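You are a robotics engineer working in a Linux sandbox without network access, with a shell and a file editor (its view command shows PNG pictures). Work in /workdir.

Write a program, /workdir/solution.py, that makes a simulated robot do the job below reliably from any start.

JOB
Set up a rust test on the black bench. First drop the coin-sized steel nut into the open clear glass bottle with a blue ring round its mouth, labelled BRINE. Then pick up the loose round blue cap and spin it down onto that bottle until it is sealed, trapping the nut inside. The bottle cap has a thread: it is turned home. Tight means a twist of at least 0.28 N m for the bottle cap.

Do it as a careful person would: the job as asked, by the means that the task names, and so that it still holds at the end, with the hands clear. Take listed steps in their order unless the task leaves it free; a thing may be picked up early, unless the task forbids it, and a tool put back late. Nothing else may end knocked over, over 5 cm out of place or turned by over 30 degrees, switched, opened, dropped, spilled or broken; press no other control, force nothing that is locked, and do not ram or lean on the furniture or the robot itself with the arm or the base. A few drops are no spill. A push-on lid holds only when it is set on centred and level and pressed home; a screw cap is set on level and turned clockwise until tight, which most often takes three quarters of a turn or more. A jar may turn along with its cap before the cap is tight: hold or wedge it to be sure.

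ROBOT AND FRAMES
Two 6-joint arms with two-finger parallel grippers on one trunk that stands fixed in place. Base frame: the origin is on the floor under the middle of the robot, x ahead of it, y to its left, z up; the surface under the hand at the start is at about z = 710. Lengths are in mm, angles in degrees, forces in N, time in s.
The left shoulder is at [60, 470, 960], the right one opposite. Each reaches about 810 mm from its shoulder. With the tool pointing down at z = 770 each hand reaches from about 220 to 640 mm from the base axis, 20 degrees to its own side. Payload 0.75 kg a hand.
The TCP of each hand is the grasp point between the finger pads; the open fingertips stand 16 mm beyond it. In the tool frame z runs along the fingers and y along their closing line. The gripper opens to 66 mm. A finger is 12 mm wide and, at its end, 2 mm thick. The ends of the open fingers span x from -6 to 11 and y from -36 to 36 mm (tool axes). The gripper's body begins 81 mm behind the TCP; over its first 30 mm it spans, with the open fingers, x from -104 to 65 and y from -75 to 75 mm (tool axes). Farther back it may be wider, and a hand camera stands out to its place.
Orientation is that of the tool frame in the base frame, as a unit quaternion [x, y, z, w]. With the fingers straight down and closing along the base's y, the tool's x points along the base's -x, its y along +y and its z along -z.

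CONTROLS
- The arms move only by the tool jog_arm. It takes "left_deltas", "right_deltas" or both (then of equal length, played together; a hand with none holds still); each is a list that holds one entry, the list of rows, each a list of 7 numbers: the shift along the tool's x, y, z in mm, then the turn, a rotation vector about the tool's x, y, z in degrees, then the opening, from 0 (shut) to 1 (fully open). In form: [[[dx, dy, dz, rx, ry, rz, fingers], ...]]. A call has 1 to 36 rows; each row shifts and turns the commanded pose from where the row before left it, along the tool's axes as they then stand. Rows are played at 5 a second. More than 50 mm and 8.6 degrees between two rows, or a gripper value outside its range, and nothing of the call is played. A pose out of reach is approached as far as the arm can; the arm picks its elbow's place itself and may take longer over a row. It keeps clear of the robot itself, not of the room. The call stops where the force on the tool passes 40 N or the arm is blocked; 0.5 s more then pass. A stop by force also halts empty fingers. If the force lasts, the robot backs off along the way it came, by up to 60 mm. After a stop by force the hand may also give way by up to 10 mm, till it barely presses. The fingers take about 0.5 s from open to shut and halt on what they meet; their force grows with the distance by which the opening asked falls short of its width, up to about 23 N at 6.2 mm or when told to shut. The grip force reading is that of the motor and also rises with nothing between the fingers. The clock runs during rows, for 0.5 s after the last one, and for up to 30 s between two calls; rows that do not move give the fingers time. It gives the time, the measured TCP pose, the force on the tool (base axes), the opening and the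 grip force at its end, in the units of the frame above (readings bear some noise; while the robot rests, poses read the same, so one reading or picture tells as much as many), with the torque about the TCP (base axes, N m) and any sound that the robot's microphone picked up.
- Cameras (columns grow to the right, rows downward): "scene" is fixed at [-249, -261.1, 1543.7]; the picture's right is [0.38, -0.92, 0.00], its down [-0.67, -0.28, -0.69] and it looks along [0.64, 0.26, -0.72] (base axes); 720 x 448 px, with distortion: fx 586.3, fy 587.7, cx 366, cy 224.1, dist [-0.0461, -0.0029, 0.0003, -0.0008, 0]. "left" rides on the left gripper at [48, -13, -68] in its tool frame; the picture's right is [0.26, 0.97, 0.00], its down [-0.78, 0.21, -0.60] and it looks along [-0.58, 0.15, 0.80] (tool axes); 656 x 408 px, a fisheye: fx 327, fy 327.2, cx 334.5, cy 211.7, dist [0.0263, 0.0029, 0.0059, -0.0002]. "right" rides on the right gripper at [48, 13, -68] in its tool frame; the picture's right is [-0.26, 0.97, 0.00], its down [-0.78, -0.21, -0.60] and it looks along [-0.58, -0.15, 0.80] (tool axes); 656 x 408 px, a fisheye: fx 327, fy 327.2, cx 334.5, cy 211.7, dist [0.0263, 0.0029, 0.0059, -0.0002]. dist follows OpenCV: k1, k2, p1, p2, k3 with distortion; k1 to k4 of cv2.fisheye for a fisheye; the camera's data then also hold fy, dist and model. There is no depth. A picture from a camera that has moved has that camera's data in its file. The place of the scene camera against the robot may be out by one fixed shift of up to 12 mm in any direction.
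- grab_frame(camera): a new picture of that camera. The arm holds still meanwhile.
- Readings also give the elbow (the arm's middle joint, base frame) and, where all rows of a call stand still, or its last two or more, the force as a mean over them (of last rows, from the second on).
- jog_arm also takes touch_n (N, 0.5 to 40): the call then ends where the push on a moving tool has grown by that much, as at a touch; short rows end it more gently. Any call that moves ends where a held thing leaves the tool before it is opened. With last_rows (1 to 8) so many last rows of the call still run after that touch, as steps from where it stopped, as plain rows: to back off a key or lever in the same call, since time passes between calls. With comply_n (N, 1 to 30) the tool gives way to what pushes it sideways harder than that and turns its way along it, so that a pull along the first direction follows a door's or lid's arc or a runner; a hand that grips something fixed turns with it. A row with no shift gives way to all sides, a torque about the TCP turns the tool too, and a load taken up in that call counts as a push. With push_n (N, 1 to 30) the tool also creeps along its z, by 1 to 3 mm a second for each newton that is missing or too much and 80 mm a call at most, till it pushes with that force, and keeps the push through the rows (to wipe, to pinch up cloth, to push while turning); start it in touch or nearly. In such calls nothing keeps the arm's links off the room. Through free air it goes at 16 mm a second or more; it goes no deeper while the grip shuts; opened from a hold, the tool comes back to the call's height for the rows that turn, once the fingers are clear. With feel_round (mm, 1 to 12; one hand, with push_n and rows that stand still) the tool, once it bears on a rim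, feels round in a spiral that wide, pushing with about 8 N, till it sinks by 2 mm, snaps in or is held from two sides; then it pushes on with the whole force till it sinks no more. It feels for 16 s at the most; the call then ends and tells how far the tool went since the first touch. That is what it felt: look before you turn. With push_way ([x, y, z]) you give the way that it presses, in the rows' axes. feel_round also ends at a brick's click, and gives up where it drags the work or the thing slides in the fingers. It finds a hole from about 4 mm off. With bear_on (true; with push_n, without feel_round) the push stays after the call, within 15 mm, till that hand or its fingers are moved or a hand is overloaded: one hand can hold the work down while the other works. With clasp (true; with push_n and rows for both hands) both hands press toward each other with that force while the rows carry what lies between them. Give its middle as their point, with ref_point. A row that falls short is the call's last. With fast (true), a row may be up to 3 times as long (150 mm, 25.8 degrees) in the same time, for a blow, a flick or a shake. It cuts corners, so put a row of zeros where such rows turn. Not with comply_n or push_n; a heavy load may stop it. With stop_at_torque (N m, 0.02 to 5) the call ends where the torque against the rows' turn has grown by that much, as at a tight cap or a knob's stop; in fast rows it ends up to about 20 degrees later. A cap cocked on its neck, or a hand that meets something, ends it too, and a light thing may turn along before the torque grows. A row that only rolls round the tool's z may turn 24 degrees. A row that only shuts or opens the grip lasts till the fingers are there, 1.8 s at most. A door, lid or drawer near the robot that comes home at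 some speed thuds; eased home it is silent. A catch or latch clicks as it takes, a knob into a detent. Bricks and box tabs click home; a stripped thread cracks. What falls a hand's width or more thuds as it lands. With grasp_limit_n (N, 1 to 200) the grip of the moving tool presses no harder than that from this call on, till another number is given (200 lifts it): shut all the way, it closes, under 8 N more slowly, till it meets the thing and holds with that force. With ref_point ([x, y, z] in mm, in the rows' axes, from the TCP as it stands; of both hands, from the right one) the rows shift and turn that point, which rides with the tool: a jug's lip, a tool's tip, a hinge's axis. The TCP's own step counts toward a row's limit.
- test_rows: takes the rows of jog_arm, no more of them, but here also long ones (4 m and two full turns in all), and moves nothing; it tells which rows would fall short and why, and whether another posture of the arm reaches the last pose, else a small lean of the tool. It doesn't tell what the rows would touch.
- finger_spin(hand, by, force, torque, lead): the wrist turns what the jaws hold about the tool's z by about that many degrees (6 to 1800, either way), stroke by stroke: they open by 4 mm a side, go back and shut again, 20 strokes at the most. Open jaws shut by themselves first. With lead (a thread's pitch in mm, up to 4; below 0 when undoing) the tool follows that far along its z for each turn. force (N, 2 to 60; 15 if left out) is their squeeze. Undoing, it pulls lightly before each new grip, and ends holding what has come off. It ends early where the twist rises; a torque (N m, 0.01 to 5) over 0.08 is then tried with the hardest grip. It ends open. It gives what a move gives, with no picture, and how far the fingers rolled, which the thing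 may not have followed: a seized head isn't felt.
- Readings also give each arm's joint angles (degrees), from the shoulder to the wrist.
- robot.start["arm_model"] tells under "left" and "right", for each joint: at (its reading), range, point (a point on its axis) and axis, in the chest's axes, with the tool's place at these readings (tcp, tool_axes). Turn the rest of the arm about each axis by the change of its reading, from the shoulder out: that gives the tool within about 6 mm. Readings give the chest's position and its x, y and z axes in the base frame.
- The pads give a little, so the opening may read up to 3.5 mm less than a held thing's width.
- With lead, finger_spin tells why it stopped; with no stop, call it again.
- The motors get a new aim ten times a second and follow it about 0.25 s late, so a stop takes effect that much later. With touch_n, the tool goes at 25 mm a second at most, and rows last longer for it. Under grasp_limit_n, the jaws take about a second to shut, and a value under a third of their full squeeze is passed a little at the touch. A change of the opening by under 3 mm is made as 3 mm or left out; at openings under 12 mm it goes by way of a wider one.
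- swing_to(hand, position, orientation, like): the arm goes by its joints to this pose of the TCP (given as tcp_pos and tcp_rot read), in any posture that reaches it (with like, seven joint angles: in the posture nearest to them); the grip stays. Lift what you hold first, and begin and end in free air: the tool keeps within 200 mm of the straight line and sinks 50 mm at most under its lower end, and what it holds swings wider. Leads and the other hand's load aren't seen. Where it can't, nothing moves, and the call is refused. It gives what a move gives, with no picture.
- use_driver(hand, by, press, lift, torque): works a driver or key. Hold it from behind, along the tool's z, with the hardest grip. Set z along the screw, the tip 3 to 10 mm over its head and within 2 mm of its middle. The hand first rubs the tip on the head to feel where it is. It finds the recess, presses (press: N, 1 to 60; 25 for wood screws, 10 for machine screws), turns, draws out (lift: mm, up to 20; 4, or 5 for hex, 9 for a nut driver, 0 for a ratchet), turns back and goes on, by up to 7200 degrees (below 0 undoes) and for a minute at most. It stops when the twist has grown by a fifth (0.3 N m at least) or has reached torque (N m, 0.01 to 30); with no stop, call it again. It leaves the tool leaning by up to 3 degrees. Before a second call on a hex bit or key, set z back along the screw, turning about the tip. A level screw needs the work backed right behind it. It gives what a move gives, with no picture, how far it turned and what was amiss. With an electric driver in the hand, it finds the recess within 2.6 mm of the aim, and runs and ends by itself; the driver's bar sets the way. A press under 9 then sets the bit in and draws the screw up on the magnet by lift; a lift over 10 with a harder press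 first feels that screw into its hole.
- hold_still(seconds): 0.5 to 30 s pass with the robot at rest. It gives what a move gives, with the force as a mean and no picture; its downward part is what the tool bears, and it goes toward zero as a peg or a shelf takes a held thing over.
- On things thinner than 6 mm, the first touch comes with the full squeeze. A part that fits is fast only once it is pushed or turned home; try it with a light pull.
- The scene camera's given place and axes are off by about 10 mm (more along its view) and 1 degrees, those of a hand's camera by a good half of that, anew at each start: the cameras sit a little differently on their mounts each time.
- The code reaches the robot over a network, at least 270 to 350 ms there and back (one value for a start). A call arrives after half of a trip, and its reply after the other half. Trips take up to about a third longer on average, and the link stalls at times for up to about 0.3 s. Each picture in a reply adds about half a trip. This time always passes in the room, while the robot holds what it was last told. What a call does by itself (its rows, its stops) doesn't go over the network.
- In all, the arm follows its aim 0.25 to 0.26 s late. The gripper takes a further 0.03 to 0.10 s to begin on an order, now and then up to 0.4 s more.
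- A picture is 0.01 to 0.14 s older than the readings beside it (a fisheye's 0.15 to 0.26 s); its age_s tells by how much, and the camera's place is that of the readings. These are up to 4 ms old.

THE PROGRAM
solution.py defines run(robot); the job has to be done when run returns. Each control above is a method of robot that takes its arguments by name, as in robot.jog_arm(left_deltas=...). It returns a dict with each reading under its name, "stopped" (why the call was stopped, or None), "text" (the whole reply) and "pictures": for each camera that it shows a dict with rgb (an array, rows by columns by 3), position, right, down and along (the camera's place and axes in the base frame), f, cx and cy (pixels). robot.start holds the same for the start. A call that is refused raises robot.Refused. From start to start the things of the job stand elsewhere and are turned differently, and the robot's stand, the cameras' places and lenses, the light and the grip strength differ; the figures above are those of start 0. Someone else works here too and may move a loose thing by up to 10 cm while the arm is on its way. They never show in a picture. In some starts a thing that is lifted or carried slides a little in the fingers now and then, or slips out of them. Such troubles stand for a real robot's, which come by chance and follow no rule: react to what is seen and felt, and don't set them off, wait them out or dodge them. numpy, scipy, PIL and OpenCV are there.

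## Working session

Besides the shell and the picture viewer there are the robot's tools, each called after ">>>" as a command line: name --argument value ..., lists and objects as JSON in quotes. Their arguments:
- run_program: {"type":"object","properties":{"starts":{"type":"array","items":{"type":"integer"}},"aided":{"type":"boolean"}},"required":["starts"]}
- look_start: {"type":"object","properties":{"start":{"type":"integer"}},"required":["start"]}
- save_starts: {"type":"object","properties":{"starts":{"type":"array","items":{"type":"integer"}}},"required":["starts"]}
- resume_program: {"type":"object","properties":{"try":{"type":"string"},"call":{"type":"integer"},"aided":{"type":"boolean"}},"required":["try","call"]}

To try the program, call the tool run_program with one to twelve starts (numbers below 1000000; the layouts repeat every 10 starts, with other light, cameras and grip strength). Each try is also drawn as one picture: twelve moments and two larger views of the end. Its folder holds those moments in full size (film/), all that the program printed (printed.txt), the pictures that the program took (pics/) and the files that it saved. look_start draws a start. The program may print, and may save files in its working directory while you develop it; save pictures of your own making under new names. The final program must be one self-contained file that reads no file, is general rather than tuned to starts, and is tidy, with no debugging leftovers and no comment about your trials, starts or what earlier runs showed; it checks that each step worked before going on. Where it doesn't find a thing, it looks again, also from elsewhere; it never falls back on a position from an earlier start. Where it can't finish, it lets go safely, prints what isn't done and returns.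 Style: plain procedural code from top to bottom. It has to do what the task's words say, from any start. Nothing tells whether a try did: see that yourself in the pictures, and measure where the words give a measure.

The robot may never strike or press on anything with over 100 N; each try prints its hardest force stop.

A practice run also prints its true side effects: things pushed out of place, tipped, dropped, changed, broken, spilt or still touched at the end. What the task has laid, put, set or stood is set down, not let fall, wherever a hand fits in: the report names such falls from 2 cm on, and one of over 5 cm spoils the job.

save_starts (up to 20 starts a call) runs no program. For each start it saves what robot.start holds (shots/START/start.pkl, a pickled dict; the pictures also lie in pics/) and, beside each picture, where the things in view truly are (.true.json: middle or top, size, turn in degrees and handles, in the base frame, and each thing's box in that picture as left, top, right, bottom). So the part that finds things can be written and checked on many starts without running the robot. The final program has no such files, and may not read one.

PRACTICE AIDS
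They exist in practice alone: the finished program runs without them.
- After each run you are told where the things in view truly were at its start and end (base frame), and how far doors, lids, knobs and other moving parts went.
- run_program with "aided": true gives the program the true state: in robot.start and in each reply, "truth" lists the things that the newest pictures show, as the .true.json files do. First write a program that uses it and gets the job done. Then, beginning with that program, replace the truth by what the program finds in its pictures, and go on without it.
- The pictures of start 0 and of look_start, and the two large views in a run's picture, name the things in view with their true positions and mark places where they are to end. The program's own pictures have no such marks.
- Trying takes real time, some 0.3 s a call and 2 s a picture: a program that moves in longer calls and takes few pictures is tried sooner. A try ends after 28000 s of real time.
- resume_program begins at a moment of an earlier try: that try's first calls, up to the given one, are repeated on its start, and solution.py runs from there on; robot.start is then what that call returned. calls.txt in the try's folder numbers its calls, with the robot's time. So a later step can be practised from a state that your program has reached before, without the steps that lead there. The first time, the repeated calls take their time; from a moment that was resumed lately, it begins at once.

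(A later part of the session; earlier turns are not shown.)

View /workdir/pics/m0.png

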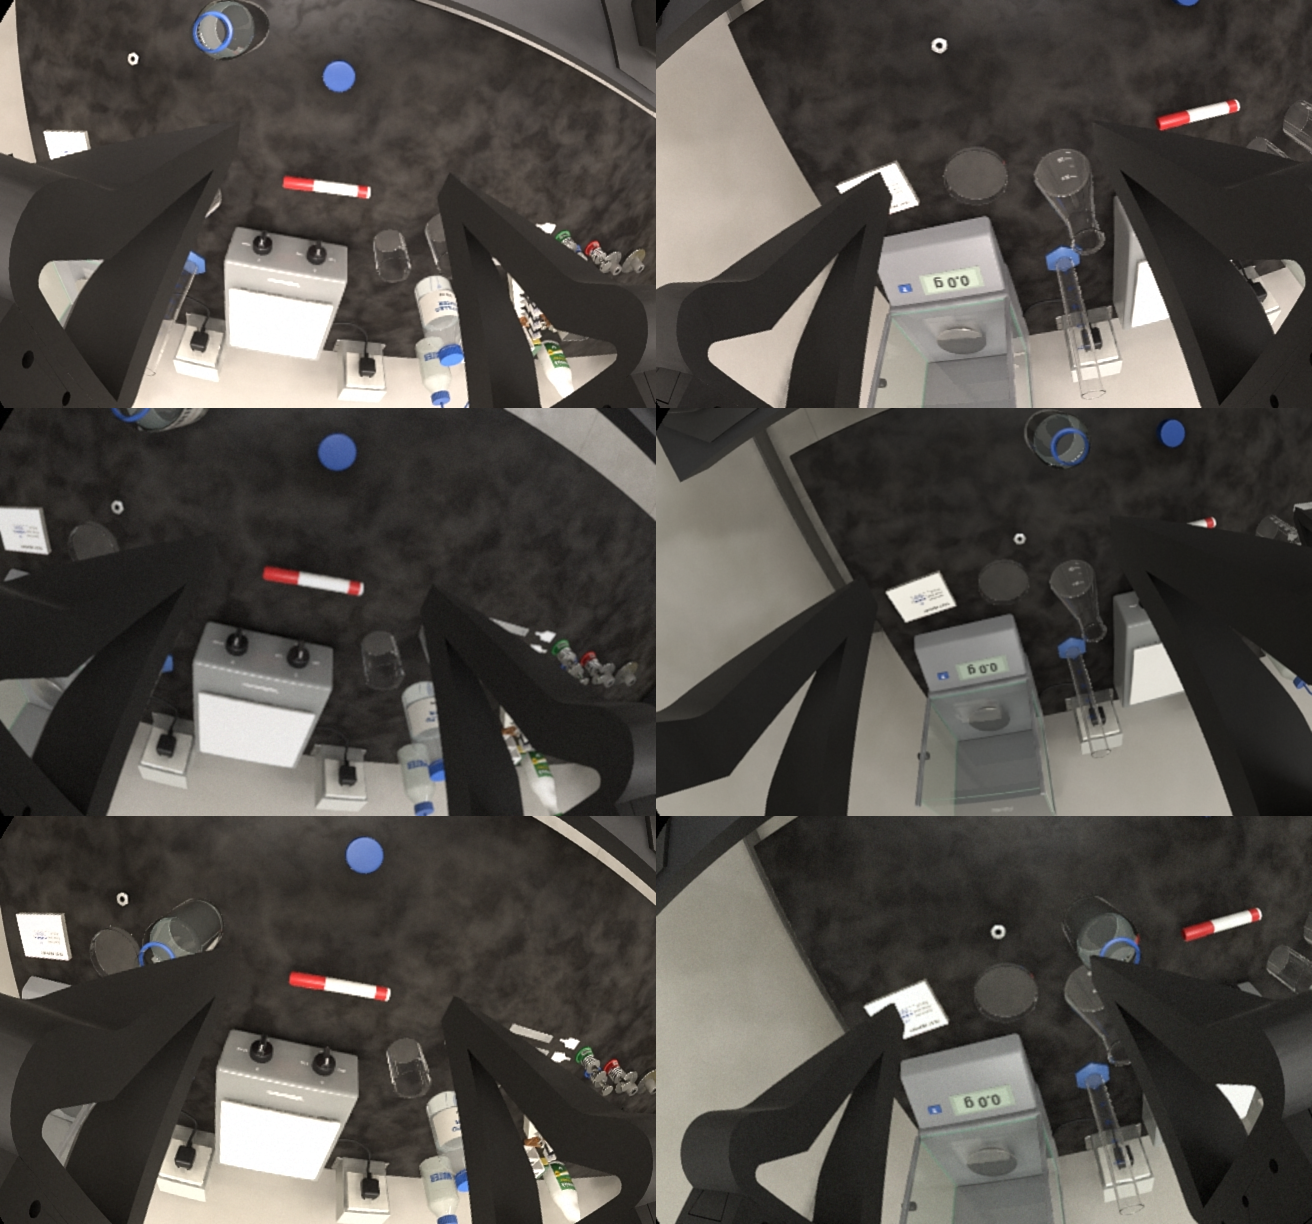

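View /workdir/pics/m1.png

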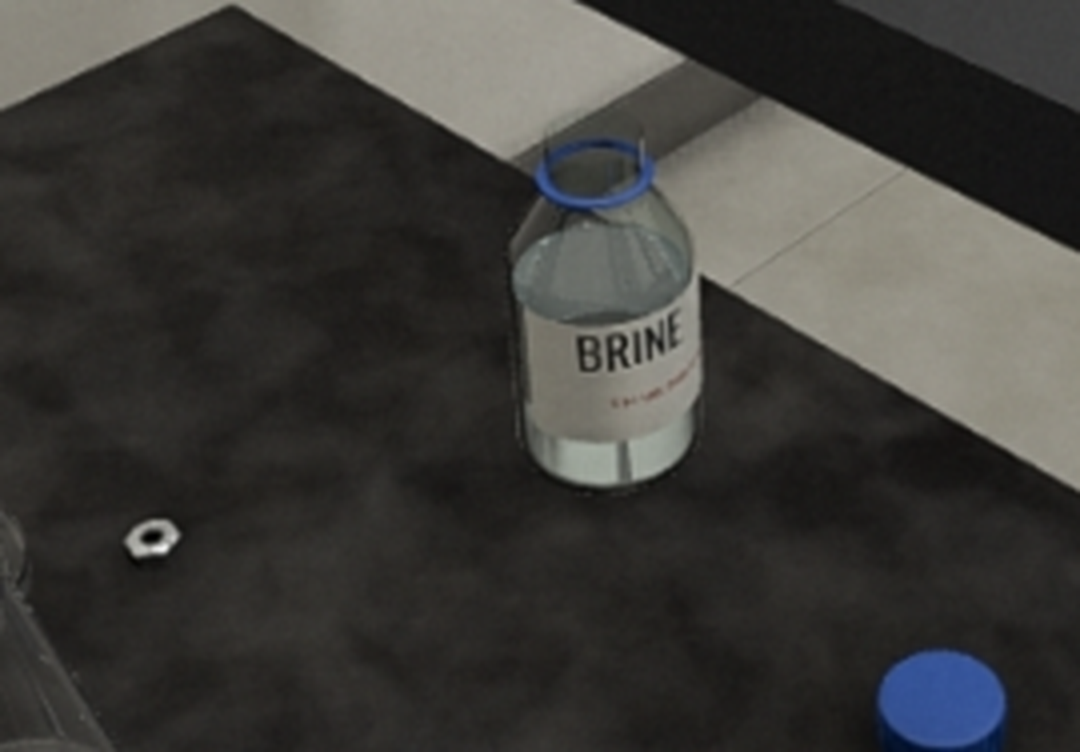

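```bash
cd /workdir; cat > solution.py <<'EOF'
import numpy as np, pickle, os
from scipy.spatial.transform import Rotation as Rot
LOG=[]
def pose(r,h): return np.array(r[h+'_tcp_pos'],float), Rot.from_quat(r[h+'_tcp_rot']).as_matrix()
def rows_to(p0,R0,p1,R1,op,step=40,ang=8):
    rv=Rot.from_matrix(R0.T@R1).as_rotvec()
    n=int(max(1,np.ceil(np.linalg.norm(p1-p0)/step),np.ceil(np.degrees(np.linalg.norm(rv))/ang)))
    rows=[];R=R0
    for i in range(n):
        rows.append([*map(float,R.T@(p1-p0)/n),*map(float,np.degrees(rv)/n),op])
        R=R@Rot.from_rotvec(rv/n).as_matrix()
    return rows
DOWN=np.diag([-1.,1,-1])
def ori(yaw=0,pitch=0): return Rot.from_euler('z',yaw,degrees=True).as_matrix()@DOWN@Rot.from_euler('y',pitch,degrees=True).as_matrix()
def run(robot):
    print(os.getcwd(), [a for a in dir(robot) if not a.startswith('_')])
    r=robot.start
    LOG.append(r)
    T={t['name']:t for t in r['truth']} if isinstance(r['truth'],list) else r['truth']
    print(T)
    h='left'
    cp,cR=pose(r,h)
    def go(p,R,op=1.0,pic=True):
        nonlocal cp,cR,r
        p=np.array(p,float)
        r=robot.jog_arm(**{h+'_deltas':[rows_to(cp,cR,p,R,op)]})
        cp,cR=p,R
        mp,mR=pose(r,h)
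        print('cmd',p,'err',(mp-p).round(1),np.degrees(Rot.from_matrix(mR@R.T).as_rotvec()).round(2),'F',r[h+'_force'],r[h+'_moment'],r['stopped'],list(r['pictures']),r['time_s'])
        if pic:
            g=robot.grab_frame(camera=h)
            LOG.append(g)
            if len(LOG)==2: print(r['text']); print(g['text']); print(g.keys())
    go([290,10,1000],ori(0,0))
    go([290,10,1000],ori(0,25))
    go([350,10,950],ori(0,25))
    go([300,70,950],ori(0,0))
    go([300,70,850],ori(0,0))
    go([300,70,780],ori(0,0))
    go([300,70,780],ori(0,0),0.5)
    go([300,70,780],ori(0,0),0.0)
    go([300,70,930],ori(0,0),1)
    go([279,-83,930],ori(0,0),1)
    go([279,-83,900],ori(0,0),1)
    go([279,-83,900],ori(-45,0),1)
    go([279,-83,900],ori(-90,0),1)
    go([279,-83,900],ori(-135,0),1)
    go([279,-83,900],ori(0,0),1)
    go([279,-83,900],ori(45,0),1)
    go([279,-83,900],ori(90,0),1)
    pickle.dump(LOG,open('log.pkl','wb'))
EOF
```

```text
(no output)
```

>>> run_program --starts '[0]' --aided true

```text
start 0: the program ran to its end; ended at 38 s after 34 calls; force stops 0; side effects: none; picture: runs/002_start0/film.png
truly, at the start (base frame, mm): nut middle [319.0, -261.0, 714.0], turned -38.0 degrees; lab bottle middle [279.0, -83.0, 780.0], turned 129.0 degrees; bottle cap middle [300.0, 70.0, 718.0], turned -90.0 degrees; marker cap middle [476.0, 46.0, 718.0], turned -176.0 degrees; marker pen middle [471.0, 97.0, 719.0], turned -176.0 degrees; conical flask middle [530.0, -120.0, 782.0], turned -90.0 degrees; stirrer plate stir dial middle [573.0, 5.0, 760.0], turned to 0.0 degrees (shut 0.0, open 180.0); stirrer plate heat dial middle [573.0, 95.0, 760.0], turned to 270.0 degrees (shut 270.0, open 0.0); small lab beaker middle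 [561.0, 221.0, 748.0], turned -120.0 degrees
truly, at the end (base frame, mm): nut middle [319.0, -261.0, 714.0], turned -38.0 degrees; lab bottle middle [279.0, -83.0, 780.0], turned 129.0 degrees; bottle cap middle [300.0, 70.0, 718.0], turned -90.0 degrees; marker cap middle [476.0, 46.0, 718.0], turned -176.0 degrees; conical flask middle [530.0, -120.0, 782.0], turned -90.0 degrees; marker pen middle [471.0, 97.0, 719.0], turned -176.0 degrees; stirrer plate stir dial middle [573.0, 5.0, 760.0], turned to 0.0 degrees (shut 0.0, open 180.0); petri dish middle [500.0, -240.0, 717.0], turned -90.0 degrees; stirrer plate heat dial middle [573.0, 95.0, 760.0], turned to 270.0 degrees (shut 270.0, open 0.0); small lab beaker middle [561.0, 221.0, 748.0], turned -120.0 degrees
truly, parts that move: stirrer plate stir dial turns from 0 (shut) to 180 (open) degrees: 0 at the start, 0 to 0 on the way, 0 at the end; stirrer plate heat dial turns from 270 (shut) to 0 (open) degrees: 270 at the start, 270 to 270 on the way, 270 at the end; first strip end turns from 0 (shut) to 90 (open) degrees: 0 at the start, 0 to 0 on the way, 0 at the end; second strip end turns from 0 (shut) to 90 (open) degrees: 0 at the start, 0 to 0 on the way, 0 at the end; third strip end turns from 0 (shut) to 90 (open) degrees: 0 at the start, 0 to 0 on the way, 0 at the end
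int angles: [63.4, 35.9, 0.0, 50.5, 0.1, 95.5, 63.3]
left_elbow: [160.0, 270.0, 1168.1]
right_tcp_pos: [305.0, -286.5, 1150.1]
right_tcp_rot: [-0.002, 1.0, -0.004, -0.002]
right_force: [0.0, -1.3, -2.4]
right_moment: [0.03, 0.05, 0.07]
right_gripper_width: 66.1
right_grip_force: 0.1
right_joint angles: [37.0, -7.5, 0.0, 81.1, -0.3, 106.9, 36.7]
right_elbow: [75.9, -458.1, 1265.0]
left joints allow a turn about the tool's z of: [230.0, -110.0]
chest position: [-0.1, 0.2, 960.0]
chest axes: [[1.0, 0.0, 0.0], [0.0, 1.0, 0.0], [0.0, 0.0, 1.0]]
taken
dict_keys(['stopped', 'text', 'taken', 'truth', 'pictures'])
cmd [ 290.   10. 1000.] err [-1.1 -0.7  3.8] [-0.31 -0.51  0.19] F [-16.3, 23.4, -8.1] [-0.15, -0.21, 0.11] None [] 3.1
cmd [350.  10. 950.] err [-29.6  -9.1  22.1] [-2.09 -0.76  1.17] F [-4.2, -2.9, -8.1] [-4.06, -2.13, 1.88] None [] 4.9
cmd [300.  70. 950.] err [-29.6  -2.5  21.6] [ 0.23  0.69 -0.11] F [9.4, -14.8, 1.9] [0.07, 0.12, -0.03] None [] 7.2
cmd [300.  70. 850.] err [-28.8  -2.6  36.1] [-0.92 -0.34 -0.23] F [2.0, -2.6, 5.3] [0.16, 0.22, 0.02] None [] 9.1
cmd [300.  70. 780.] err [-28.   -4.8  34.7] [-0.92 -0.34 -0.34] F [0.4, -3.9, 4.7] [0.16, 0.2, 0.06] None [] 10.8
cmd [300.  70. 780.] err [-28.1  -4.9  33. ] [-0.92 -0.34 -0.11] F [1.7, -3.5, 5.8] [0.31, 0.1, -0.05] None [] 12.5
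cmd [300.  70. 780.] err [-28.   -4.4  32.5] [-0.92 -0.34 -0.11] F [-2.4, 2.6, 3.9] [0.04, -0.05, 0.03] None [] 14.3
cmd [300.  70. 930.] err [-30.5   0.9  12.2] [1.15 0.57 0.  ] F [0.1, 0.7, -7.8] [-0.24, -0.02, 0.02] None [] 16.4
cmd [279. -83. 930.] err [-27.5  11.8  31.1] [-0.92 -0.46 -0.11] F [-4.6, 14.6, -1.2] [-0.27, 0.05, -0.09] None [] 18.8
cmd [279. -83. 900.] err [-29.   14.8   7.4] [ 2.06  0.46 -0.11] F [12.1, -32.3, 0.6] [0.16, 0.17, -0.07] None [] 20.3
cmd [279. -83. 900.] err [-28.4  12.9  21.2] [ 0.57 -0.11  0.33] F [-6.1, 19.1, -6.2] [-0.29, -0.06, 0.03] None [] 22.9
cmd [279. -83. 900.] err [-28.3  11.5  28.9] [-0.08 -0.24  0.49] F [-9.3, 27.3, -4.6] [-0.27, -0.15, 0.03] None [] 25.4
cmd [279. -83. 900.] err [-28.5  12.1  20.2] [0.62 0.01 0.39] F [-3.5, 8.4, -3.3] [-0.08, -0.02, 0.0] None [] 27.9
cmd [279. -83. 900.] err [-28.   11.   25.4] [ 0.11 -0.34 -0.46] F [-4.9, 15.3, -3.8] [-0.27, -0.01, -0.02] None [] 32.6
cmd [279. -83. 900.] err [-28.5  11.9  18.4] [ 0.72  0.05 -0.44] F [-3.2, 10.2, -5.3] [-0.3, -0.05, 0.0] None [] 35.2
cmd [279. -83. 900.] err [-28.4  11.5  22.9] [ 0.49 -0.16 -0.32] F [-4.8, 16.3, -4.1] [-0.17, 0.03, -0.04] None [] 37.8
```

```bash
cd /workdir; ls runs/002_start0 runs/002_start0/pics | head -40; head -c 3500 runs/002_start0/printed.txt | tail -c 2200; head -8 runs/002_start0/calls.txt | cut -c1-300; head -c 500 runs/002_start0/printed.txt
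```

```text
runs/002_start0:
calls.txt
film
film.png
log.pkl
pics
printed.txt
solution.py

runs/002_start0/pics:
000_left.json
000_left.png
000_right.json
000_right.png
000_scene.json
000_scene.png
002_left.json
002_left.png
004_left.json
004_left.png
006_left.json
006_left.png
009_left.json
009_left.png
011_left.json
011_left.png
014_left.json
014_left.png
016_left.json
016_left.png
018_left.json
018_left.png
021_left.json
021_left.png
023_left.json
023_left.png
025_left.json
025_left.png
028_left.json
028_left.png
60.0], 'handles': [[575.0, 95.0, 759.0]], 'moves': 'turns', 'axis': [-0.99, 0.0, 0.15], 'pivot': [584.0, 95.0, 758.0], 'now': 270.0, 'shut_open': [270.0, 0.0]}, 'small lab beaker': {'name': 'small lab beaker', 'centre': [561.0, 221.0, 748.0], 'size': [60.0, 57.0, 76.0], 'yaw': -120.0, 'tilt': 0, 'foot_top_z': [710.0, 786.0]}}
cmd [ 290.   10. 1000.] err [  1.1  -2.6 -12.2] [ 1.6   0.8  -0.11] F [12.9, -26.2, 4.6] [0.23, 0.0, -0.02] None [] 0.9
time_s: 0.9
left_tcp_pos: [291.1, 7.4, 987.8]
left_tcp_rot: [0.001, 1.0, 0.014, -0.007]
left_force: [12.9, -26.2, 4.6]
left_moment: [0.23, 0.0, -0.02]
left_gripper_width: 66.1
left_grip_force: 0.0
left_joint angles: [63.4, 35.9, 0.0, 50.5, 0.1, 95.5, 63.3]
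left_elbow: [160.0, 270.0, 1168.1]
right_tcp_pos: [305.0, -286.5, 1150.1]
right_tcp_rot: [-0.002, 1.0, -0.004, -0.002]
right_force: [0.0, -1.3, -2.4]
right_moment: [0.03, 0.05, 0.07]
right_gripper_width: 66.1
right_grip_force: 0.1
right_joint angles: [37.0, -7.5, 0.0, 81.1, -0.3, 106.9, 36.7]
right_elbow: [75.9, -458.1, 1265.0]
left joints allow a turn about the tool's z of: [230.0, -110.0]
chest position: [-0.1, 0.2, 960.0]
chest axes: [[1.0, 0.0, 0.0], [0.0, 1.0, 0.0], [0.0, 0.0, 1.0]]
taken
dict_keys(['stopped', 'text', 'taken', 'truth', 'pictures'])
cmd [ 290.   10. 1000.] err [-1.1 -0.7  3.8] [-0.31 -0.51  0.19] F [-16.3, 23.4, -8.1] [-0.15, -0.21, 0.11] None [] 3.1
cmd [350.  10. 950.] err [-29.6  -9.1  22.1] [-2.09 -0.76  1.17] F [-4.2, -2.9, -8.1] [-4.06, -2.13, 1.88] None [] 4.9
cmd [300.  70. 950.] err [-29.6  -2.5  21.6] [ 0.23  0.69 -0.11] F [9.4, -14.8, 1.9] [0.07, 0.12, -0.03] None [] 7.2
cmd [300.  70. 850.] err [-28.8  -2.6  36.1] [-0.92 -0.34 -0.23] F [2.0, -2.6, 5.3] [0.16, 0.22, 0.02] None [] 9.1
cmd [300.  70. 780.] err [-28.   -4.8  34.7] [-0.92 -0.34 -0.34] F [0.4, -3.9, 4.7] [0.16, 0.2, 0.06] None [] 10.8
cmd [300.  70. 780.] err [-28.1  -4.9  33. ] [-0.92 -0.34 -0.11] F [1.7, -3.5, 5.8] [0.31, 0.1, -0.05] None [] 12.5
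cmd [300.  70. 780.] err [-28.   -4.4  32.5] [-0.92 -0.34 -0.11] F [-2.4, 2.6, 3.9] [0.04, -0.05, 0.03] None [] 14.3
cmd [300.  70. 930.] err [-30.5   0.9  12.2] [1.15 0.57 0.  ] F [0.1, 0.7, -7.8] [-0.24, -0.02, 0.02] None [] 16.4
c1 0.9 s jog_arm
2 1.2 s grab_frame
3 3.1 s jog_arm
4 3.5 s grab_frame
5 4.9 s jog_arm
6 5.2 s grab_frame
7 7.2 s jog_arm
8 7.5 s grab_frame
/workdir/runs/002_start0 ['Refused', 'start']
{'nut': {'name': 'nut', 'centre': [319.0, -261.0, 714.0], 'size': [19.0, 16.0, 8.0], 'yaw': -38.0, 'tilt': 0, 'foot_top_z': [710.0, 718.0]}, 'lab bottle': {'name': 'lab bottle', 'centre': [279.0, -83.0, 780.0], 'size': [70.0, 70.0, 140.0], 'yaw': 129.0, 'tilt': 0, 'foot_top_z': [710.0, 850.0]}, 'bottle cap': {'name': 'bottle cap', 'centre': [300.0, 70.0, 718.0], 'size': [42.0, 42.0, 16.0], 'yaw': -90.0, 'tilt': 0, 'foot_top_z': [710.0, 726.0]}, 'mark
```

View /workdir/runs/002_start0/film.png

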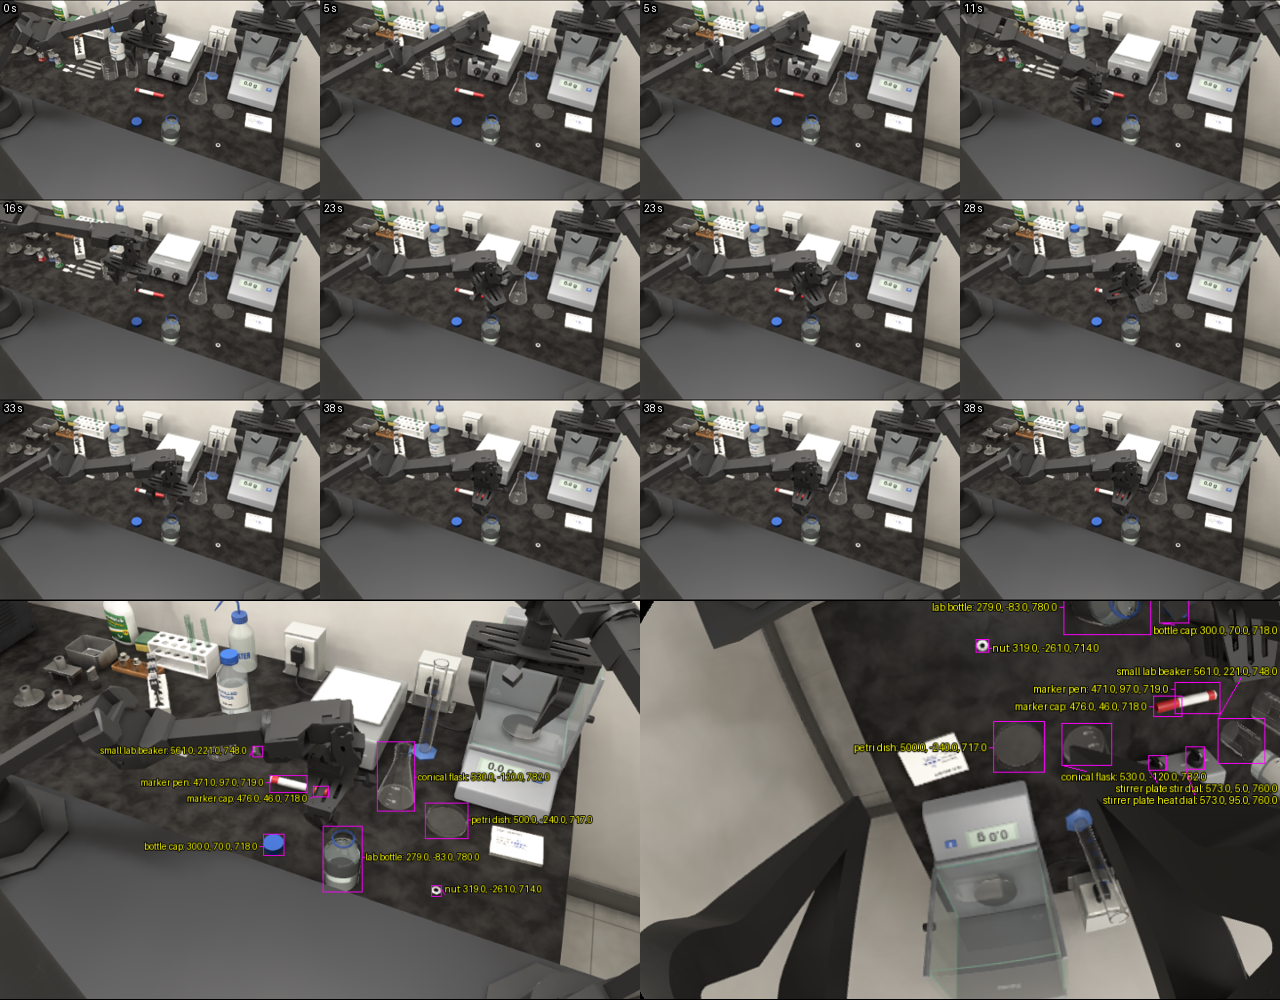

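```bash
cd /workdir; mkdir -p dev; cat > dev/lib.py <<'EOF'
import numpy as np, pickle, os
from scipy.spatial.transform import Rotation as Rot
np.set_printoptions(suppress=True,linewidth=200,precision=2)
class Logged:
    def __init__(s,robot):
        s.r=robot; s.start=robot.start; s.Refused=robot.Refused; s.log=[('start',{},robot.start)]
    def __getattr__(s,n):
        f=getattr(s.r,n)
        def g(**k):
            o=f(**k); s.log.append((n,k,o)); return o
        return g
    def save(s): pickle.dump(s.log,open('log.pkl','wb'))
def pose(r,h): return np.array(r[h+'_tcp_pos'],float), Rot.from_quat(r[h+'_tcp_rot']).as_matrix()
def joints(r,h): return np.array(r[h+'_joint angles'],float)[[0,1,3,4,5,6]]
def rows_to(p0,R0,p1,R1,op,step=40,ang=8):
    rv=Rot.from_matrix(R0.T@R1).as_rotvec()
    n=int(max(1,np.ceil(np.linalg.norm(p1-p0)/step),np.ceil(np.degrees(np.linalg.norm(rv))/ang)))
    rows=[];R=R0
    for i in range(n):
        rows.append([*map(float,R.T@(p1-p0)/n),*map(float,np.degrees(rv)/n),op])
        R=R@Rot.from_rotvec(rv/n).as_matrix()
    return rows
DOWN=np.diag([-1.,1,-1])
def ori(yaw=0,pitch=0): return Rot.from_euler('z',yaw,degrees=True).as_matrix()@DOWN@Rot.from_euler('y',pitch,degrees=True).as_matrix()
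class Arm:
    def __init__(s,start,h):
        m=start['arm_model'][h]; k=[0,1,3,4,5,6]
        c=np.array([0,0,960.])
        s.at=np.array(m['at'])[k]; s.pt=np.array(m['point'])[k]+c; s.ax=np.array(m['axis'])[k]
        s.ax/=np.linalg.norm(s.ax,axis=1)[:,None]
        s.p=np.array(m['tcp'])+c; s.R=Rot.from_matrix(np.array(m['tool_axes']).T).as_matrix()
    def fk(s,q,jac=False):
        R=np.eye(3);t=np.zeros(3);A=[];P=[]
        for i in range(6):
            A.append(R@s.ax[i]);P.append(R@s.pt[i]+t)
            Q=Rot.from_rotvec(s.ax[i]*np.radians(q[i]-s.at[i])).as_matrix()
            t=t+R@(s.pt[i]-Q@s.pt[i]);R=R@Q
        p=R@s.p+t
        if jac: return p,R@s.R,np.array([[*np.cross(a,p-b),*a] for a,b in zip(A,P)]).T
        return p,R@s.R
    def ik(s,p,R,q):
        q=np.array(q,float)
        for _ in range(60):
            a,B,J=s.fk(q,True)
            e=np.r_[p-a,Rot.from_matrix(R@B.T).as_rotvec()]
            W=np.array([1,1,1,200,200,200.])
            if np.linalg.norm(e*W)<1e-3:break
            J=J*W[:,None]
            d=np.degrees(np.linalg.solve(J.T@J+np.eye(6)*4,J.T@(e*W)))
            q+=d*min(1,15/np.abs(d).max())
        return q
EOF
cat > solution.py <<'EOF'
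import sys; sys.path.insert(0,'/workdir/dev')
from lib import *
def run(robot):
    robot=Logged(robot)
    r=robot.start
    h='left'; A=Arm(r,h)
    cp,cR=pose(r,h)
    def show(tag):
        mp,mR=pose(r,h); q=joints(r,h); qc=A.ik(cp,cR,q); qm=A.ik(mp,mR,q)
        print(f'{tag:8s}',r['time_s'],'err',(mp-cp).round(1),'dq',(qm-qc).round(2),'F',r[h+'_force'],r[h+'_moment'],r['stopped'] or '')
    def go(p,R,op=1.0,tag='',extra=0):
        nonlocal cp,cR,r
        p=np.array(p,float)
        r=robot.jog_arm(**{h+'_deltas':[rows_to(cp,cR,p,R,op)+[[0,0,0,0,0,0,op]]*extra]})
        cp,cR=p,R
        show(tag)
    go([300,70,900],ori(0),tag='go')
    print(joints(r,h), A.ik(*pose(r,h),joints(r,h)))
    for i in range(5):
        r=robot.hold_still(seconds=0.5); show('hold')
    for i in range(4): go(cp,cR,tag='zero')
    for i in range(2): go(cp,cR,tag='zero5',extra=5)
    for i in range(8): go(cp+[0,0,-2],cR,tag='z-2')
    for i in range(8): go(cp+[0,0,2],cR,tag='z+2')
    for i in range(5): go(cp+[2,0,0],cR,tag='x+2')
    for i in range(5): go(cp+[-2,0,0],cR,tag='x-2')
    for i in range(2): go(cp+[0,0,-30],cR,tag='z-30')
    r=robot.hold_still(seconds=2); show('hold')
    r=robot.hold_still(seconds=5); show('hold')
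    for i in range(2): go(cp+[0,0,30],cR,tag='z+30')
    r=robot.hold_still(seconds=2); show('hold')
    r=robot.hold_still(seconds=5); show('hold')
    robot.save()
EOF
```

```text
(no output)
```

>>> run_program --starts '[0]' --aided true

```text
start 0: the program ran to its end; ended at 65 s after 46 calls; force stops 0; side effects: none; picture: runs/003_start0/film.png
truly, at the start (base frame, mm): nut middle [319.0, -261.0, 714.0], turned -38.0 degrees; lab bottle middle [279.0, -83.0, 780.0], turned 129.0 degrees; bottle cap middle [300.0, 70.0, 718.0], turned -90.0 degrees; marker cap middle [476.0, 46.0, 718.0], turned -176.0 degrees; marker pen middle [471.0, 97.0, 719.0], turned -176.0 degrees; conical flask middle [530.0, -120.0, 782.0], turned -90.0 degrees; stirrer plate stir dial middle [573.0, 5.0, 760.0], turned to 0.0 degrees (shut 0.0, open 180.0); stirrer plate heat dial middle [573.0, 95.0, 760.0], turned to 270.0 degrees (shut 270.0, open 0.0); small lab beaker middle [561.0, 221.0, 748.0], turned -120.0 degrees
truly, at the end (base frame, mm): nut middle [319.0, -261.0, 714.0], turned -38.0 degrees; lab bottle middle [279.0, -83.0, 780.0], turned 129.0 degrees; bottle cap middle [300.0, 70.0, 718.0], turned -90.0 degrees; marker pen middle [471.0, 97.0, 719.0], turned -176.0 degrees; marker cap middle [476.0, 46.0, 718.0], turned -176.0 degrees; stirrer plate heat dial middle [573.0, 95.0, 760.0], turned to 270.0 degrees (shut 270.0, open 0.0); stirrer plate stir dial middle [573.0, 5.0, 760.0], turned to 0.0 degrees (shut 0.0, open 180.0); small lab beaker middle [561.0, 221.0, 748.0], turned -120.0 degrees; conical flask middle [530.0, -120.0, 782.0], turned -90.0 degrees; medium lab beaker middle [510.0, 310.0, 757.0], turned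 -80.0 degrees; first strip end middle [470.0, 404.0, 711.0], turned to 0.0 degrees (shut 0.0, open 90.0); petri dish middle [500.0, -240.0, 717.0], turned -90.0 degrees; second strip end middle [501.0, 419.0, 711.0], turned to 0.0 degrees (shut 0.0, open 90.0); stirrer plate middle [715.0, 50.0, 760.0], turned -90.0 degrees; third strip end middle [538.0, 407.0, 711.0], turned to 0.0 degrees (shut 0.0, open 90.0); aluminium strip middle [470.0, 454.0, 711.0], turned -90.0 degrees
truly, parts that move: stirrer plate stir dial turns from 0 (shut) to 180 (open) degrees: 0 at the start, 0 to 0 on the way, 0 at the end; stirrer plate heat dial turns from 270 (shut) to 0 (open) degrees: 270 at the start, 270 to 270 on the way, 270 at the end; first strip end turns from 0 (shut) to 90 (open) degrees: 0 at the start, 0 to 0 on the way, 0 at the end; second strip end turns from 0 (shut) to 90 (open) degrees: 0 at the start, 0 to 0 on the way, 0 at the end; third strip end turns from 0 (shut) to 90 (open) degrees: 0 at the start, 0 to 0 on the way, 0 at the end
-5.5, 9.1, -3.9] [-0.25, -0.13, 0.05] 
z+2      30.9 err [-1.2  0.5 -4.1] dq [ 0.09  0.36  0.24  0.02 -0.19 -0.04] F [-6.0, 8.8, -4.9] [-0.28, -0.15, 0.0] 
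z+2      32.0 err [-0.9  0.5 -4.7] dq [ 0.05  0.43  0.25  0.02 -0.26 -0.07] F [-5.4, 8.1, -5.7] [-0.27, -0.13, 0.04] 
z+2      33.0 err [-1.2  1.  -6. ] dq [ 0.09  0.63  0.17 -0.06 -0.04 -0.  ] F [-2.8, 4.8, -4.4] [-0.3, -0.15, 0.04] 
x+2      34.0 err [-2.8  1.1 -5.7] dq [ 0.23  0.38  0.53 -0.   -0.24 -0.  ] F [-4.2, 4.7, -4.9] [-0.14, -0.06, 0.08] 
x+2      35.1 err [-1.7  1.  -3.5] dq [ 0.13  0.25  0.3  -0.05 -0.04 -0.08] F [-5.7, 8.2, -4.6] [-0.27, -0.17, 0.06] 
x+2      36.1 err [-2.9  0.8 -2.6] dq [ 0.29 -0.    0.53 -0.09 -0.18  0.09] F [-6.0, 8.9, -3.4] [-0.28, -0.13, 0.08] 
x+2      37.2 err [-1.9  1.5 -0.4] dq [ 0.11 -0.23  0.46 -0.02  0.02 -0.11] F [-6.2, 9.9, -3.6] [-0.26, -0.16, 0.02] 
x+2      38.2 err [-2.3  0.9  1.4] dq [ 0.18 -0.46  0.48 -0.   -0.02 -0.05] F [-7.4, 10.0, -2.5] [-0.25, -0.21, 0.01] 
x-2      39.2 err [0.8 1.1 1.5] dq [-0.22 -0.22  0.06  0.17  0.12 -0.28] F [1.9, -3.7, 1.5] [0.27, 0.05, -0.1] 
x-2      40.3 err [2.3 0.8 1.5] dq [-0.36 -0.03 -0.26  0.17  0.25 -0.18] F [4.2, -3.5, 1.5] [0.33, 0.06, -0.08] 
x-2      41.3 err [2.4 0.3 0. ] dq [-0.31  0.22 -0.37  0.1   0.21 -0.12] F [6.8, -8.8, 2.2] [0.26, 0.08, -0.09] 
x-2      42.4 err [ 1.6 -0.3 -1.2] dq [-0.21  0.42 -0.46  0.15  0.25  0.09] F [6.4, -10.0, 1.7] [0.33, 0.06, -0.07] 
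x-2      43.4 err [ 1.6 -0.4 -2.8] dq [-0.18  0.61 -0.44  0.08  0.15  0.14] F [7.6, -10.6, 2.2] [0.29, 0.1, -0.06] 
z-30     44.4 err [ 2.  -1.2  9.5] dq [-0.17 -1.02 -0.25  0.09  0.25  0.03] F [1.3, -2.4, 5.1] [0.26, 0.07, -0.07] 
z-30     45.5 err [ 2.1 -1.4  9.6] dq [-0.17 -1.1  -0.14  0.09  0.21  0.02] F [2.2, -2.2, 4.8] [0.24, 0.08, -0.06] 
hold     48.3 err [ 1.7 -1.   8.1] dq [-0.15 -1.06  0.11  0.09 -0.08  0.04] F [1.5, -0.3, 4.9] [0.26, 0.09, -0.05] 
hold     54.1 err [ 1.  -0.7  6.7] dq [-0.13 -0.85  0.05  0.18  0.09  0.01] F [0.4, 2.5, 4.7] [0.21, 0.05, -0.05] 
z+30     55.1 err [ -2.2   4.5 -13.8] dq [-0.11  1.25  0.79  0.15 -0.48  0.05] F [0.2, 0.1, -7.5] [-0.22, -0.2, -0.08] 
z+30     56.2 err [ -3.2   3.2 -15.2] dq [ 0.12  1.24  1.07  0.05 -0.81  0.44] F [0.0, 0.9, -7.7] [-0.2, -0.18, -0.06] 
hold     59.0 err [ -3.2   2.5 -13.6] dq [ 0.14  1.16  0.86  0.11 -0.62  0.32] F [1.4, -1.9, -7.0] [-0.23, -0.17, -0.08] 
hold     64.8 err [ -2.8   1.4 -11.6] dq [ 0.13  1.    0.71  0.19 -0.67  0.29] F [3.2, -3.0, -5.4] [-0.16, -0.11, -0.02]
```

```bash
cd /workdir; cat $(ls -d runs/* | tail -1)/printed.txt | head -32
```

```text
go       1.5 err [-4.4 -1.3 -8.7] dq [ 0.54  1.25 -0.31  0.01  0.39  0.42] F [9.2, -17.5, -2.7] [0.13, 0.21, 0.06] 
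[59.6 27.3 83.9  0.1 70.1 59.3] [59.57 27.25 83.95  0.06 70.17 59.39]
hold     2.9 err [-4.9 -0.5 -9.4] dq [ 0.56  1.03  0.21 -0.03 -0.06  0.46] F [9.3, -16.5, -1.6] [0.21, 0.25, 0.06] 
hold     4.2 err [-4.9 -0.4 -9.3] dq [ 0.56  1.01  0.23 -0.03 -0.06  0.45] F [8.4, -15.4, -2.3] [0.19, 0.2, 0.07] 
hold     5.5 err [-4.9 -0.2 -9.2] dq [ 0.54  0.97  0.27 -0.03 -0.06  0.44] F [8.0, -14.2, -1.7] [0.18, 0.21, 0.04] 
hold     6.8 err [-4.8 -0.1 -9. ] dq [ 0.53  0.95  0.27 -0.03 -0.04  0.42] F [7.2, -12.6, -1.4] [0.14, 0.18, 0.06] 
hold     8.2 err [-4.8  0.  -8.9] dq [ 0.52  0.93  0.28 -0.03 -0.03  0.42] F [6.7, -12.7, -2.2] [0.17, 0.18, 0.1] 
zero     9.2 err [-4.7  0.2 -8.6] dq [ 0.5   0.88  0.29 -0.03  0.    0.39] F [6.0, -12.7, -2.0] [0.15, 0.15, 0.1] 
zero     10.2 err [-4.6  0.3 -8.5] dq [ 0.48  0.87  0.3  -0.03  0.01  0.38] F [5.8, -10.8, -3.2] [0.14, 0.14, 0.06] 
zero     11.3 err [-4.6  0.3 -8.3] dq [ 0.52  0.82  0.34 -0.14 -0.04  0.46] F [5.6, -9.8, -2.2] [0.12, 0.16, 0.04] 
zero     12.3 err [-4.5  0.4 -8.2] dq [ 0.48  0.74  0.45 -0.08 -0.17  0.39] F [5.4, -10.3, -2.2] [0.1, 0.15, 0.04] 
zero5    14.4 err [-4.5  0.4 -8. ] dq [ 0.48  0.73  0.43 -0.08 -0.14  0.39] F [6.0, -8.5, -1.9] [0.11, 0.09, 0.06] 
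zero5    16.4 err [-4.5  0.5 -7.7] dq [ 0.48  0.69  0.43 -0.08 -0.1   0.39] F [4.9, -8.6, -2.0] [0.09, 0.11, 0.06] 
z-2      17.4 err [-4.3  0.3 -5.6] dq [ 0.44  0.53  0.26 -0.01  0.13  0.33] F [1.5, -4.6, -1.7] [0.23, 0.2, 0.07] 
z-2      18.5 err [-3.1 -0.6 -3.7] dq [ 0.38  0.39  0.11 -0.04  0.01  0.17] F [4.3, -8.6, -0.7] [0.23, 0.19, 0.04] 
z-2      19.5 err [-2.1 -0.6 -1.4] dq [ 0.25  0.26 -0.14  0.02  0.3   0.01] F [1.4, -3.3, 0.8] [0.25, 0.24, 0.07] 
z-2      20.6 err [-1.7 -1.2  0.5] dq [ 0.28  0.06 -0.2  -0.06  0.24  0.07] F [4.2, -8.7, 2.4] [0.25, 0.22, 0.03] 
z-2      21.6 err [-1.6 -1.4  1.5] dq [ 0.26 -0.04 -0.24 -0.    0.28  0.03] F [4.4, -9.7, 2.5] [0.2, 0.21, 0.03] 
z-2      22.6 err [-0.7 -1.1  2.5] dq [ 0.16 -0.18 -0.22 -0.04  0.24 -0.05] F [2.9, -6.9, 3.0] [0.21, 0.18, 0.03] 
z-2      23.7 err [-0.4 -1.5  4.3] dq [ 0.15 -0.38 -0.25 -0.02  0.22 -0.08] F [2.7, -7.2, 4.8] [0.29, 0.18, 0.03] 
z-2      24.7 err [-0.1 -1.9  5.9] dq [ 0.16 -0.51 -0.36 -0.06  0.3  -0.05] F [3.2, -5.1, 4.0] [0.24, 0.19, 0.04] 
z+2      25.8 err [-0.4 -1.5  2.9] dq [ 0.16 -0.38  0.04 -0.06 -0.23 -0.04] F [1.8, -3.4, 1.6] [-0.17, -0.05, 0.0] 
z+2      26.8 err [-0.8 -0.3  0.9] dq [ 0.12 -0.19  0.14 -0.04 -0.1  -0.09] F [-2.6, 5.7, -0.7] [-0.28, -0.12, 0.01] 
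z+2      27.8 err [-1.1  0.1 -1. ] dq [ 0.11 -0.04  0.28 -0.   -0.24 -0.12] F [-2.7, 4.7, -1.5] [-0.29, -0.17, 0.03] 
z+2      28.9 err [-1.5  0.9 -2.5] dq [ 0.14  0.12  0.31 -0.08 -0.08 -0.06] F [-5.6, 8.0, -4.1] [-0.31, -0.13, 0.04] 
z+2      29.9 err [-1.2  0.8 -3.2] dq [ 0.11  0.22  0.3  -0.08 -0.16 -0.09] F [-5.5, 9.1, -3.9] [-0.25, -0.13, 0.05] 
z+2      30.9 err [-1.2  0.5 -4.1] dq [ 0.09  0.36  0.24  0.02 -0.19 -0.04] F [-6.0, 8.8, -4.9] [-0.28, -0.15, 0.0] 
z+2      32.0 err [-0.9  0.5 -4.7] dq [ 0.05  0.43  0.25  0.02 -0.26 -0.07] F [-5.4, 8.1, -5.7] [-0.27, -0.13, 0.04] 
z+2      33.0 err [-1.2  1.  -6. ] dq [ 0.09  0.63  0.17 -0.06 -0.04 -0.  ] F [-2.8, 4.8, -4.4] [-0.3, -0.15, 0.04] 
x+2      34.0 err [-2.8  1.1 -5.7] dq [ 0.23  0.38  0.53 -0.   -0.24 -0.  ] F [-4.2, 4.7, -4.9] [-0.14, -0.06, 0.08] 
x+2      35.1 err [-1.7  1.  -3.5] dq [ 0.13  0.25  0.3  -0.05 -0.04 -0.08] F [-5.7, 8.2, -4.6] [-0.27, -0.17, 0.06] 
x+2      36.1 err [-2.9  0.8 -2.6] dq [ 0.29 -0.    0.53 -0.09 -0.18  0.09] F [-6.0, 8.9, -3.4] [-0.28, -0.13, 0.08] 
```

```bash
cd /workdir; cat > dev/mont.py <<'EOF'
import sys
from PIL import Image, ImageDraw
def mont(files,out,cols=2,scale=1.0,crop=None,gamma=1.0):
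    ims=[Image.open(f).convert('RGB') for f in files]
    if crop: ims=[i.crop(crop) for i in ims]
    if gamma!=1: ims=[i.point(lambda v:255*(v/255)**gamma) for i in ims]
    ims=[i.resize((int(i.width*scale),int(i.height*scale)),Image.LANCZOS) for i in ims]
    w=max(i.width for i in ims);h=max(i.height for i in ims)
    W=Image.new('RGB',(w*cols,h*((len(ims)+cols-1)//cols)))
    for k,(i,f) in enumerate(zip(ims,files)):
        ImageDraw.Draw(i).text((3,3),f.replace('runs/','').replace('/pics','')[-34:],fill=(255,255,0))
        W.paste(i,((k%cols)*w,(k//cols)*h))
    W.save(out)
if __name__=='__main__':
    mont(sys.argv[3:],'/workdir/pics/m0.png',int(sys.argv[1]),float(sys.argv[2]))
EOF
ls runs/002_start0/pics/*left.png | tr '\n' ' ' | sed 's/runs.002_start0.pics.//g'; cd runs/002_start0/pics; python3 /workdir/dev/mont.py 2 1 011_left.png 014_left.png 018_left.png 025_left.png 028_left.png 030_left.png
```

```text
000_left.png 002_left.png 004_left.png 006_left.png 009_left.png 011_left.png 014_left.png 016_left.png 018_left.png 021_left.png 023_left.png 025_left.png 028_left.png 030_left.png 033_left.png 035_left.png 038_left.png 040_left.png 
```

View /workdir/pics/m0.png

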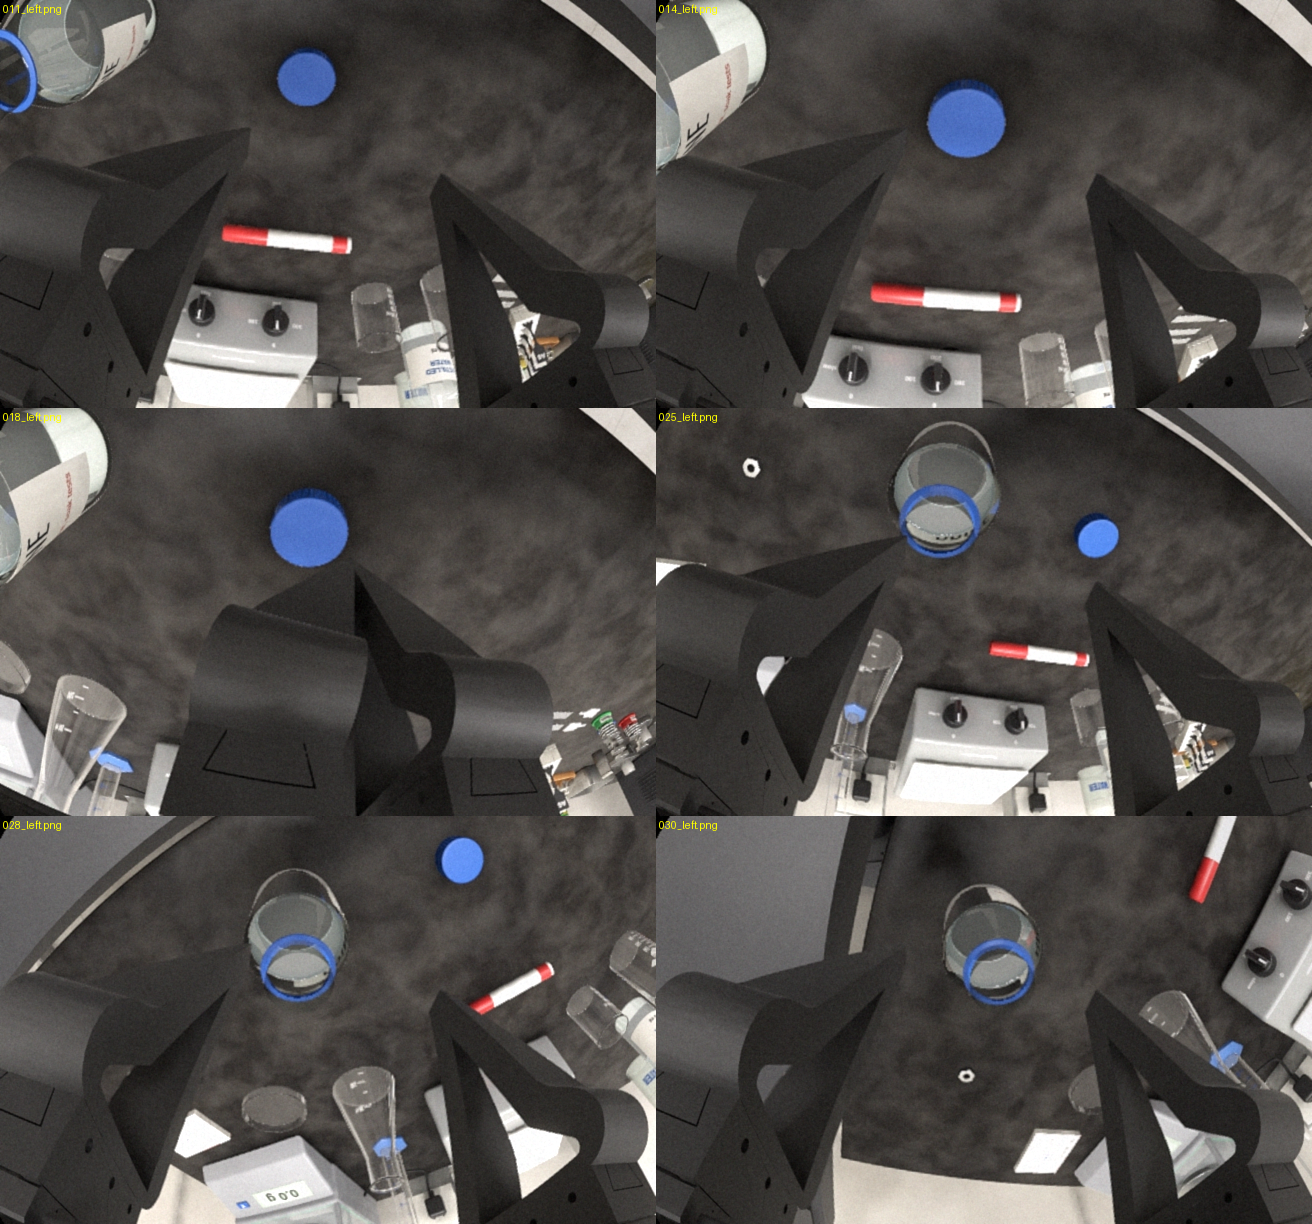

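```bash
cd /workdir; cat >> dev/lib.py <<'EOF'
import cv2
def cam_of(pic): return np.array(pic['position'],float), Rot.from_matrix(np.array([pic['right'],pic['down'],pic['along']]).T).as_matrix()
def project(pic,X):
    X=np.asarray(X,float)
    r=np.hypot(X[...,0],X[...,1])+1e-9; t=np.arctan2(r,X[...,2]); k=pic['dist']; t2=t*t
    s=t*(1+t2*(k[0]+t2*(k[1]+t2*(k[2]+t2*k[3]))))/r
    return np.stack([pic['cx']+pic['f']*s*X[...,0],pic['cy']+pic['fy']*s*X[...,1]],-1)
def rays(pic,uv):
    uv=np.asarray(uv,float)
    x=(uv[...,0]-pic['cx'])/pic['f'];y=(uv[...,1]-pic['cy'])/pic['fy'];d=np.hypot(x,y)+1e-9;t=d.copy();k=pic['dist']
    for _ in range(8):
        t2=t*t;t=d/(1+t2*(k[0]+t2*(k[1]+t2*(k[2]+t2*k[3]))))
    return np.stack([np.sin(t)*x/d,np.sin(t)*y/d,np.cos(t)],-1)
EOF
cat > dev/t1.py <<'EOF'
from lib import *
L=pickle.load(open('../runs/002_start0/log.pkl','rb'))
print(L[1]['truth'][0], L[1]['taken'])
out=[]
for g in [L[10],L[11],L[12],L[13],L[14],L[16]]:
    pic=g['pictures']['left']; c,R=cam_of(pic)
    xs,ys=np.meshgrid(np.arange(150,550.),np.arange(-300,130.),indexing='ij')
    X=np.stack([xs,ys,0*xs+710],-1)
    uv=project(pic,(X-c)@R).astype(np.float32)
    im=cv2.remap(pic['rgb'],uv[...,0],uv[...,1],cv2.INTER_LINEAR)
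    gr=np.log(im.astype(np.float32).mean(2)+5)
    hp=cv2.GaussianBlur(gr,(0,0),1.2)-cv2.GaussianBlur(gr,(0,0),8)
    out.append(np.clip(128+hp*600,0,255).astype(np.uint8))
cv2.imwrite('../pics/m0.png',np.vstack([np.hstack(out[:3]),np.hstack(out[3:])]))
EOF
cd dev; python3 t1.py
```

```text
{'name': 'nut', 'centre': [319.0, -261.0, 714.0], 'size': [19.0, 16.0, 8.0], 'yaw': -38.0, 'tilt': 0, 'foot_top_z': [710.0, 718.0]} 
```

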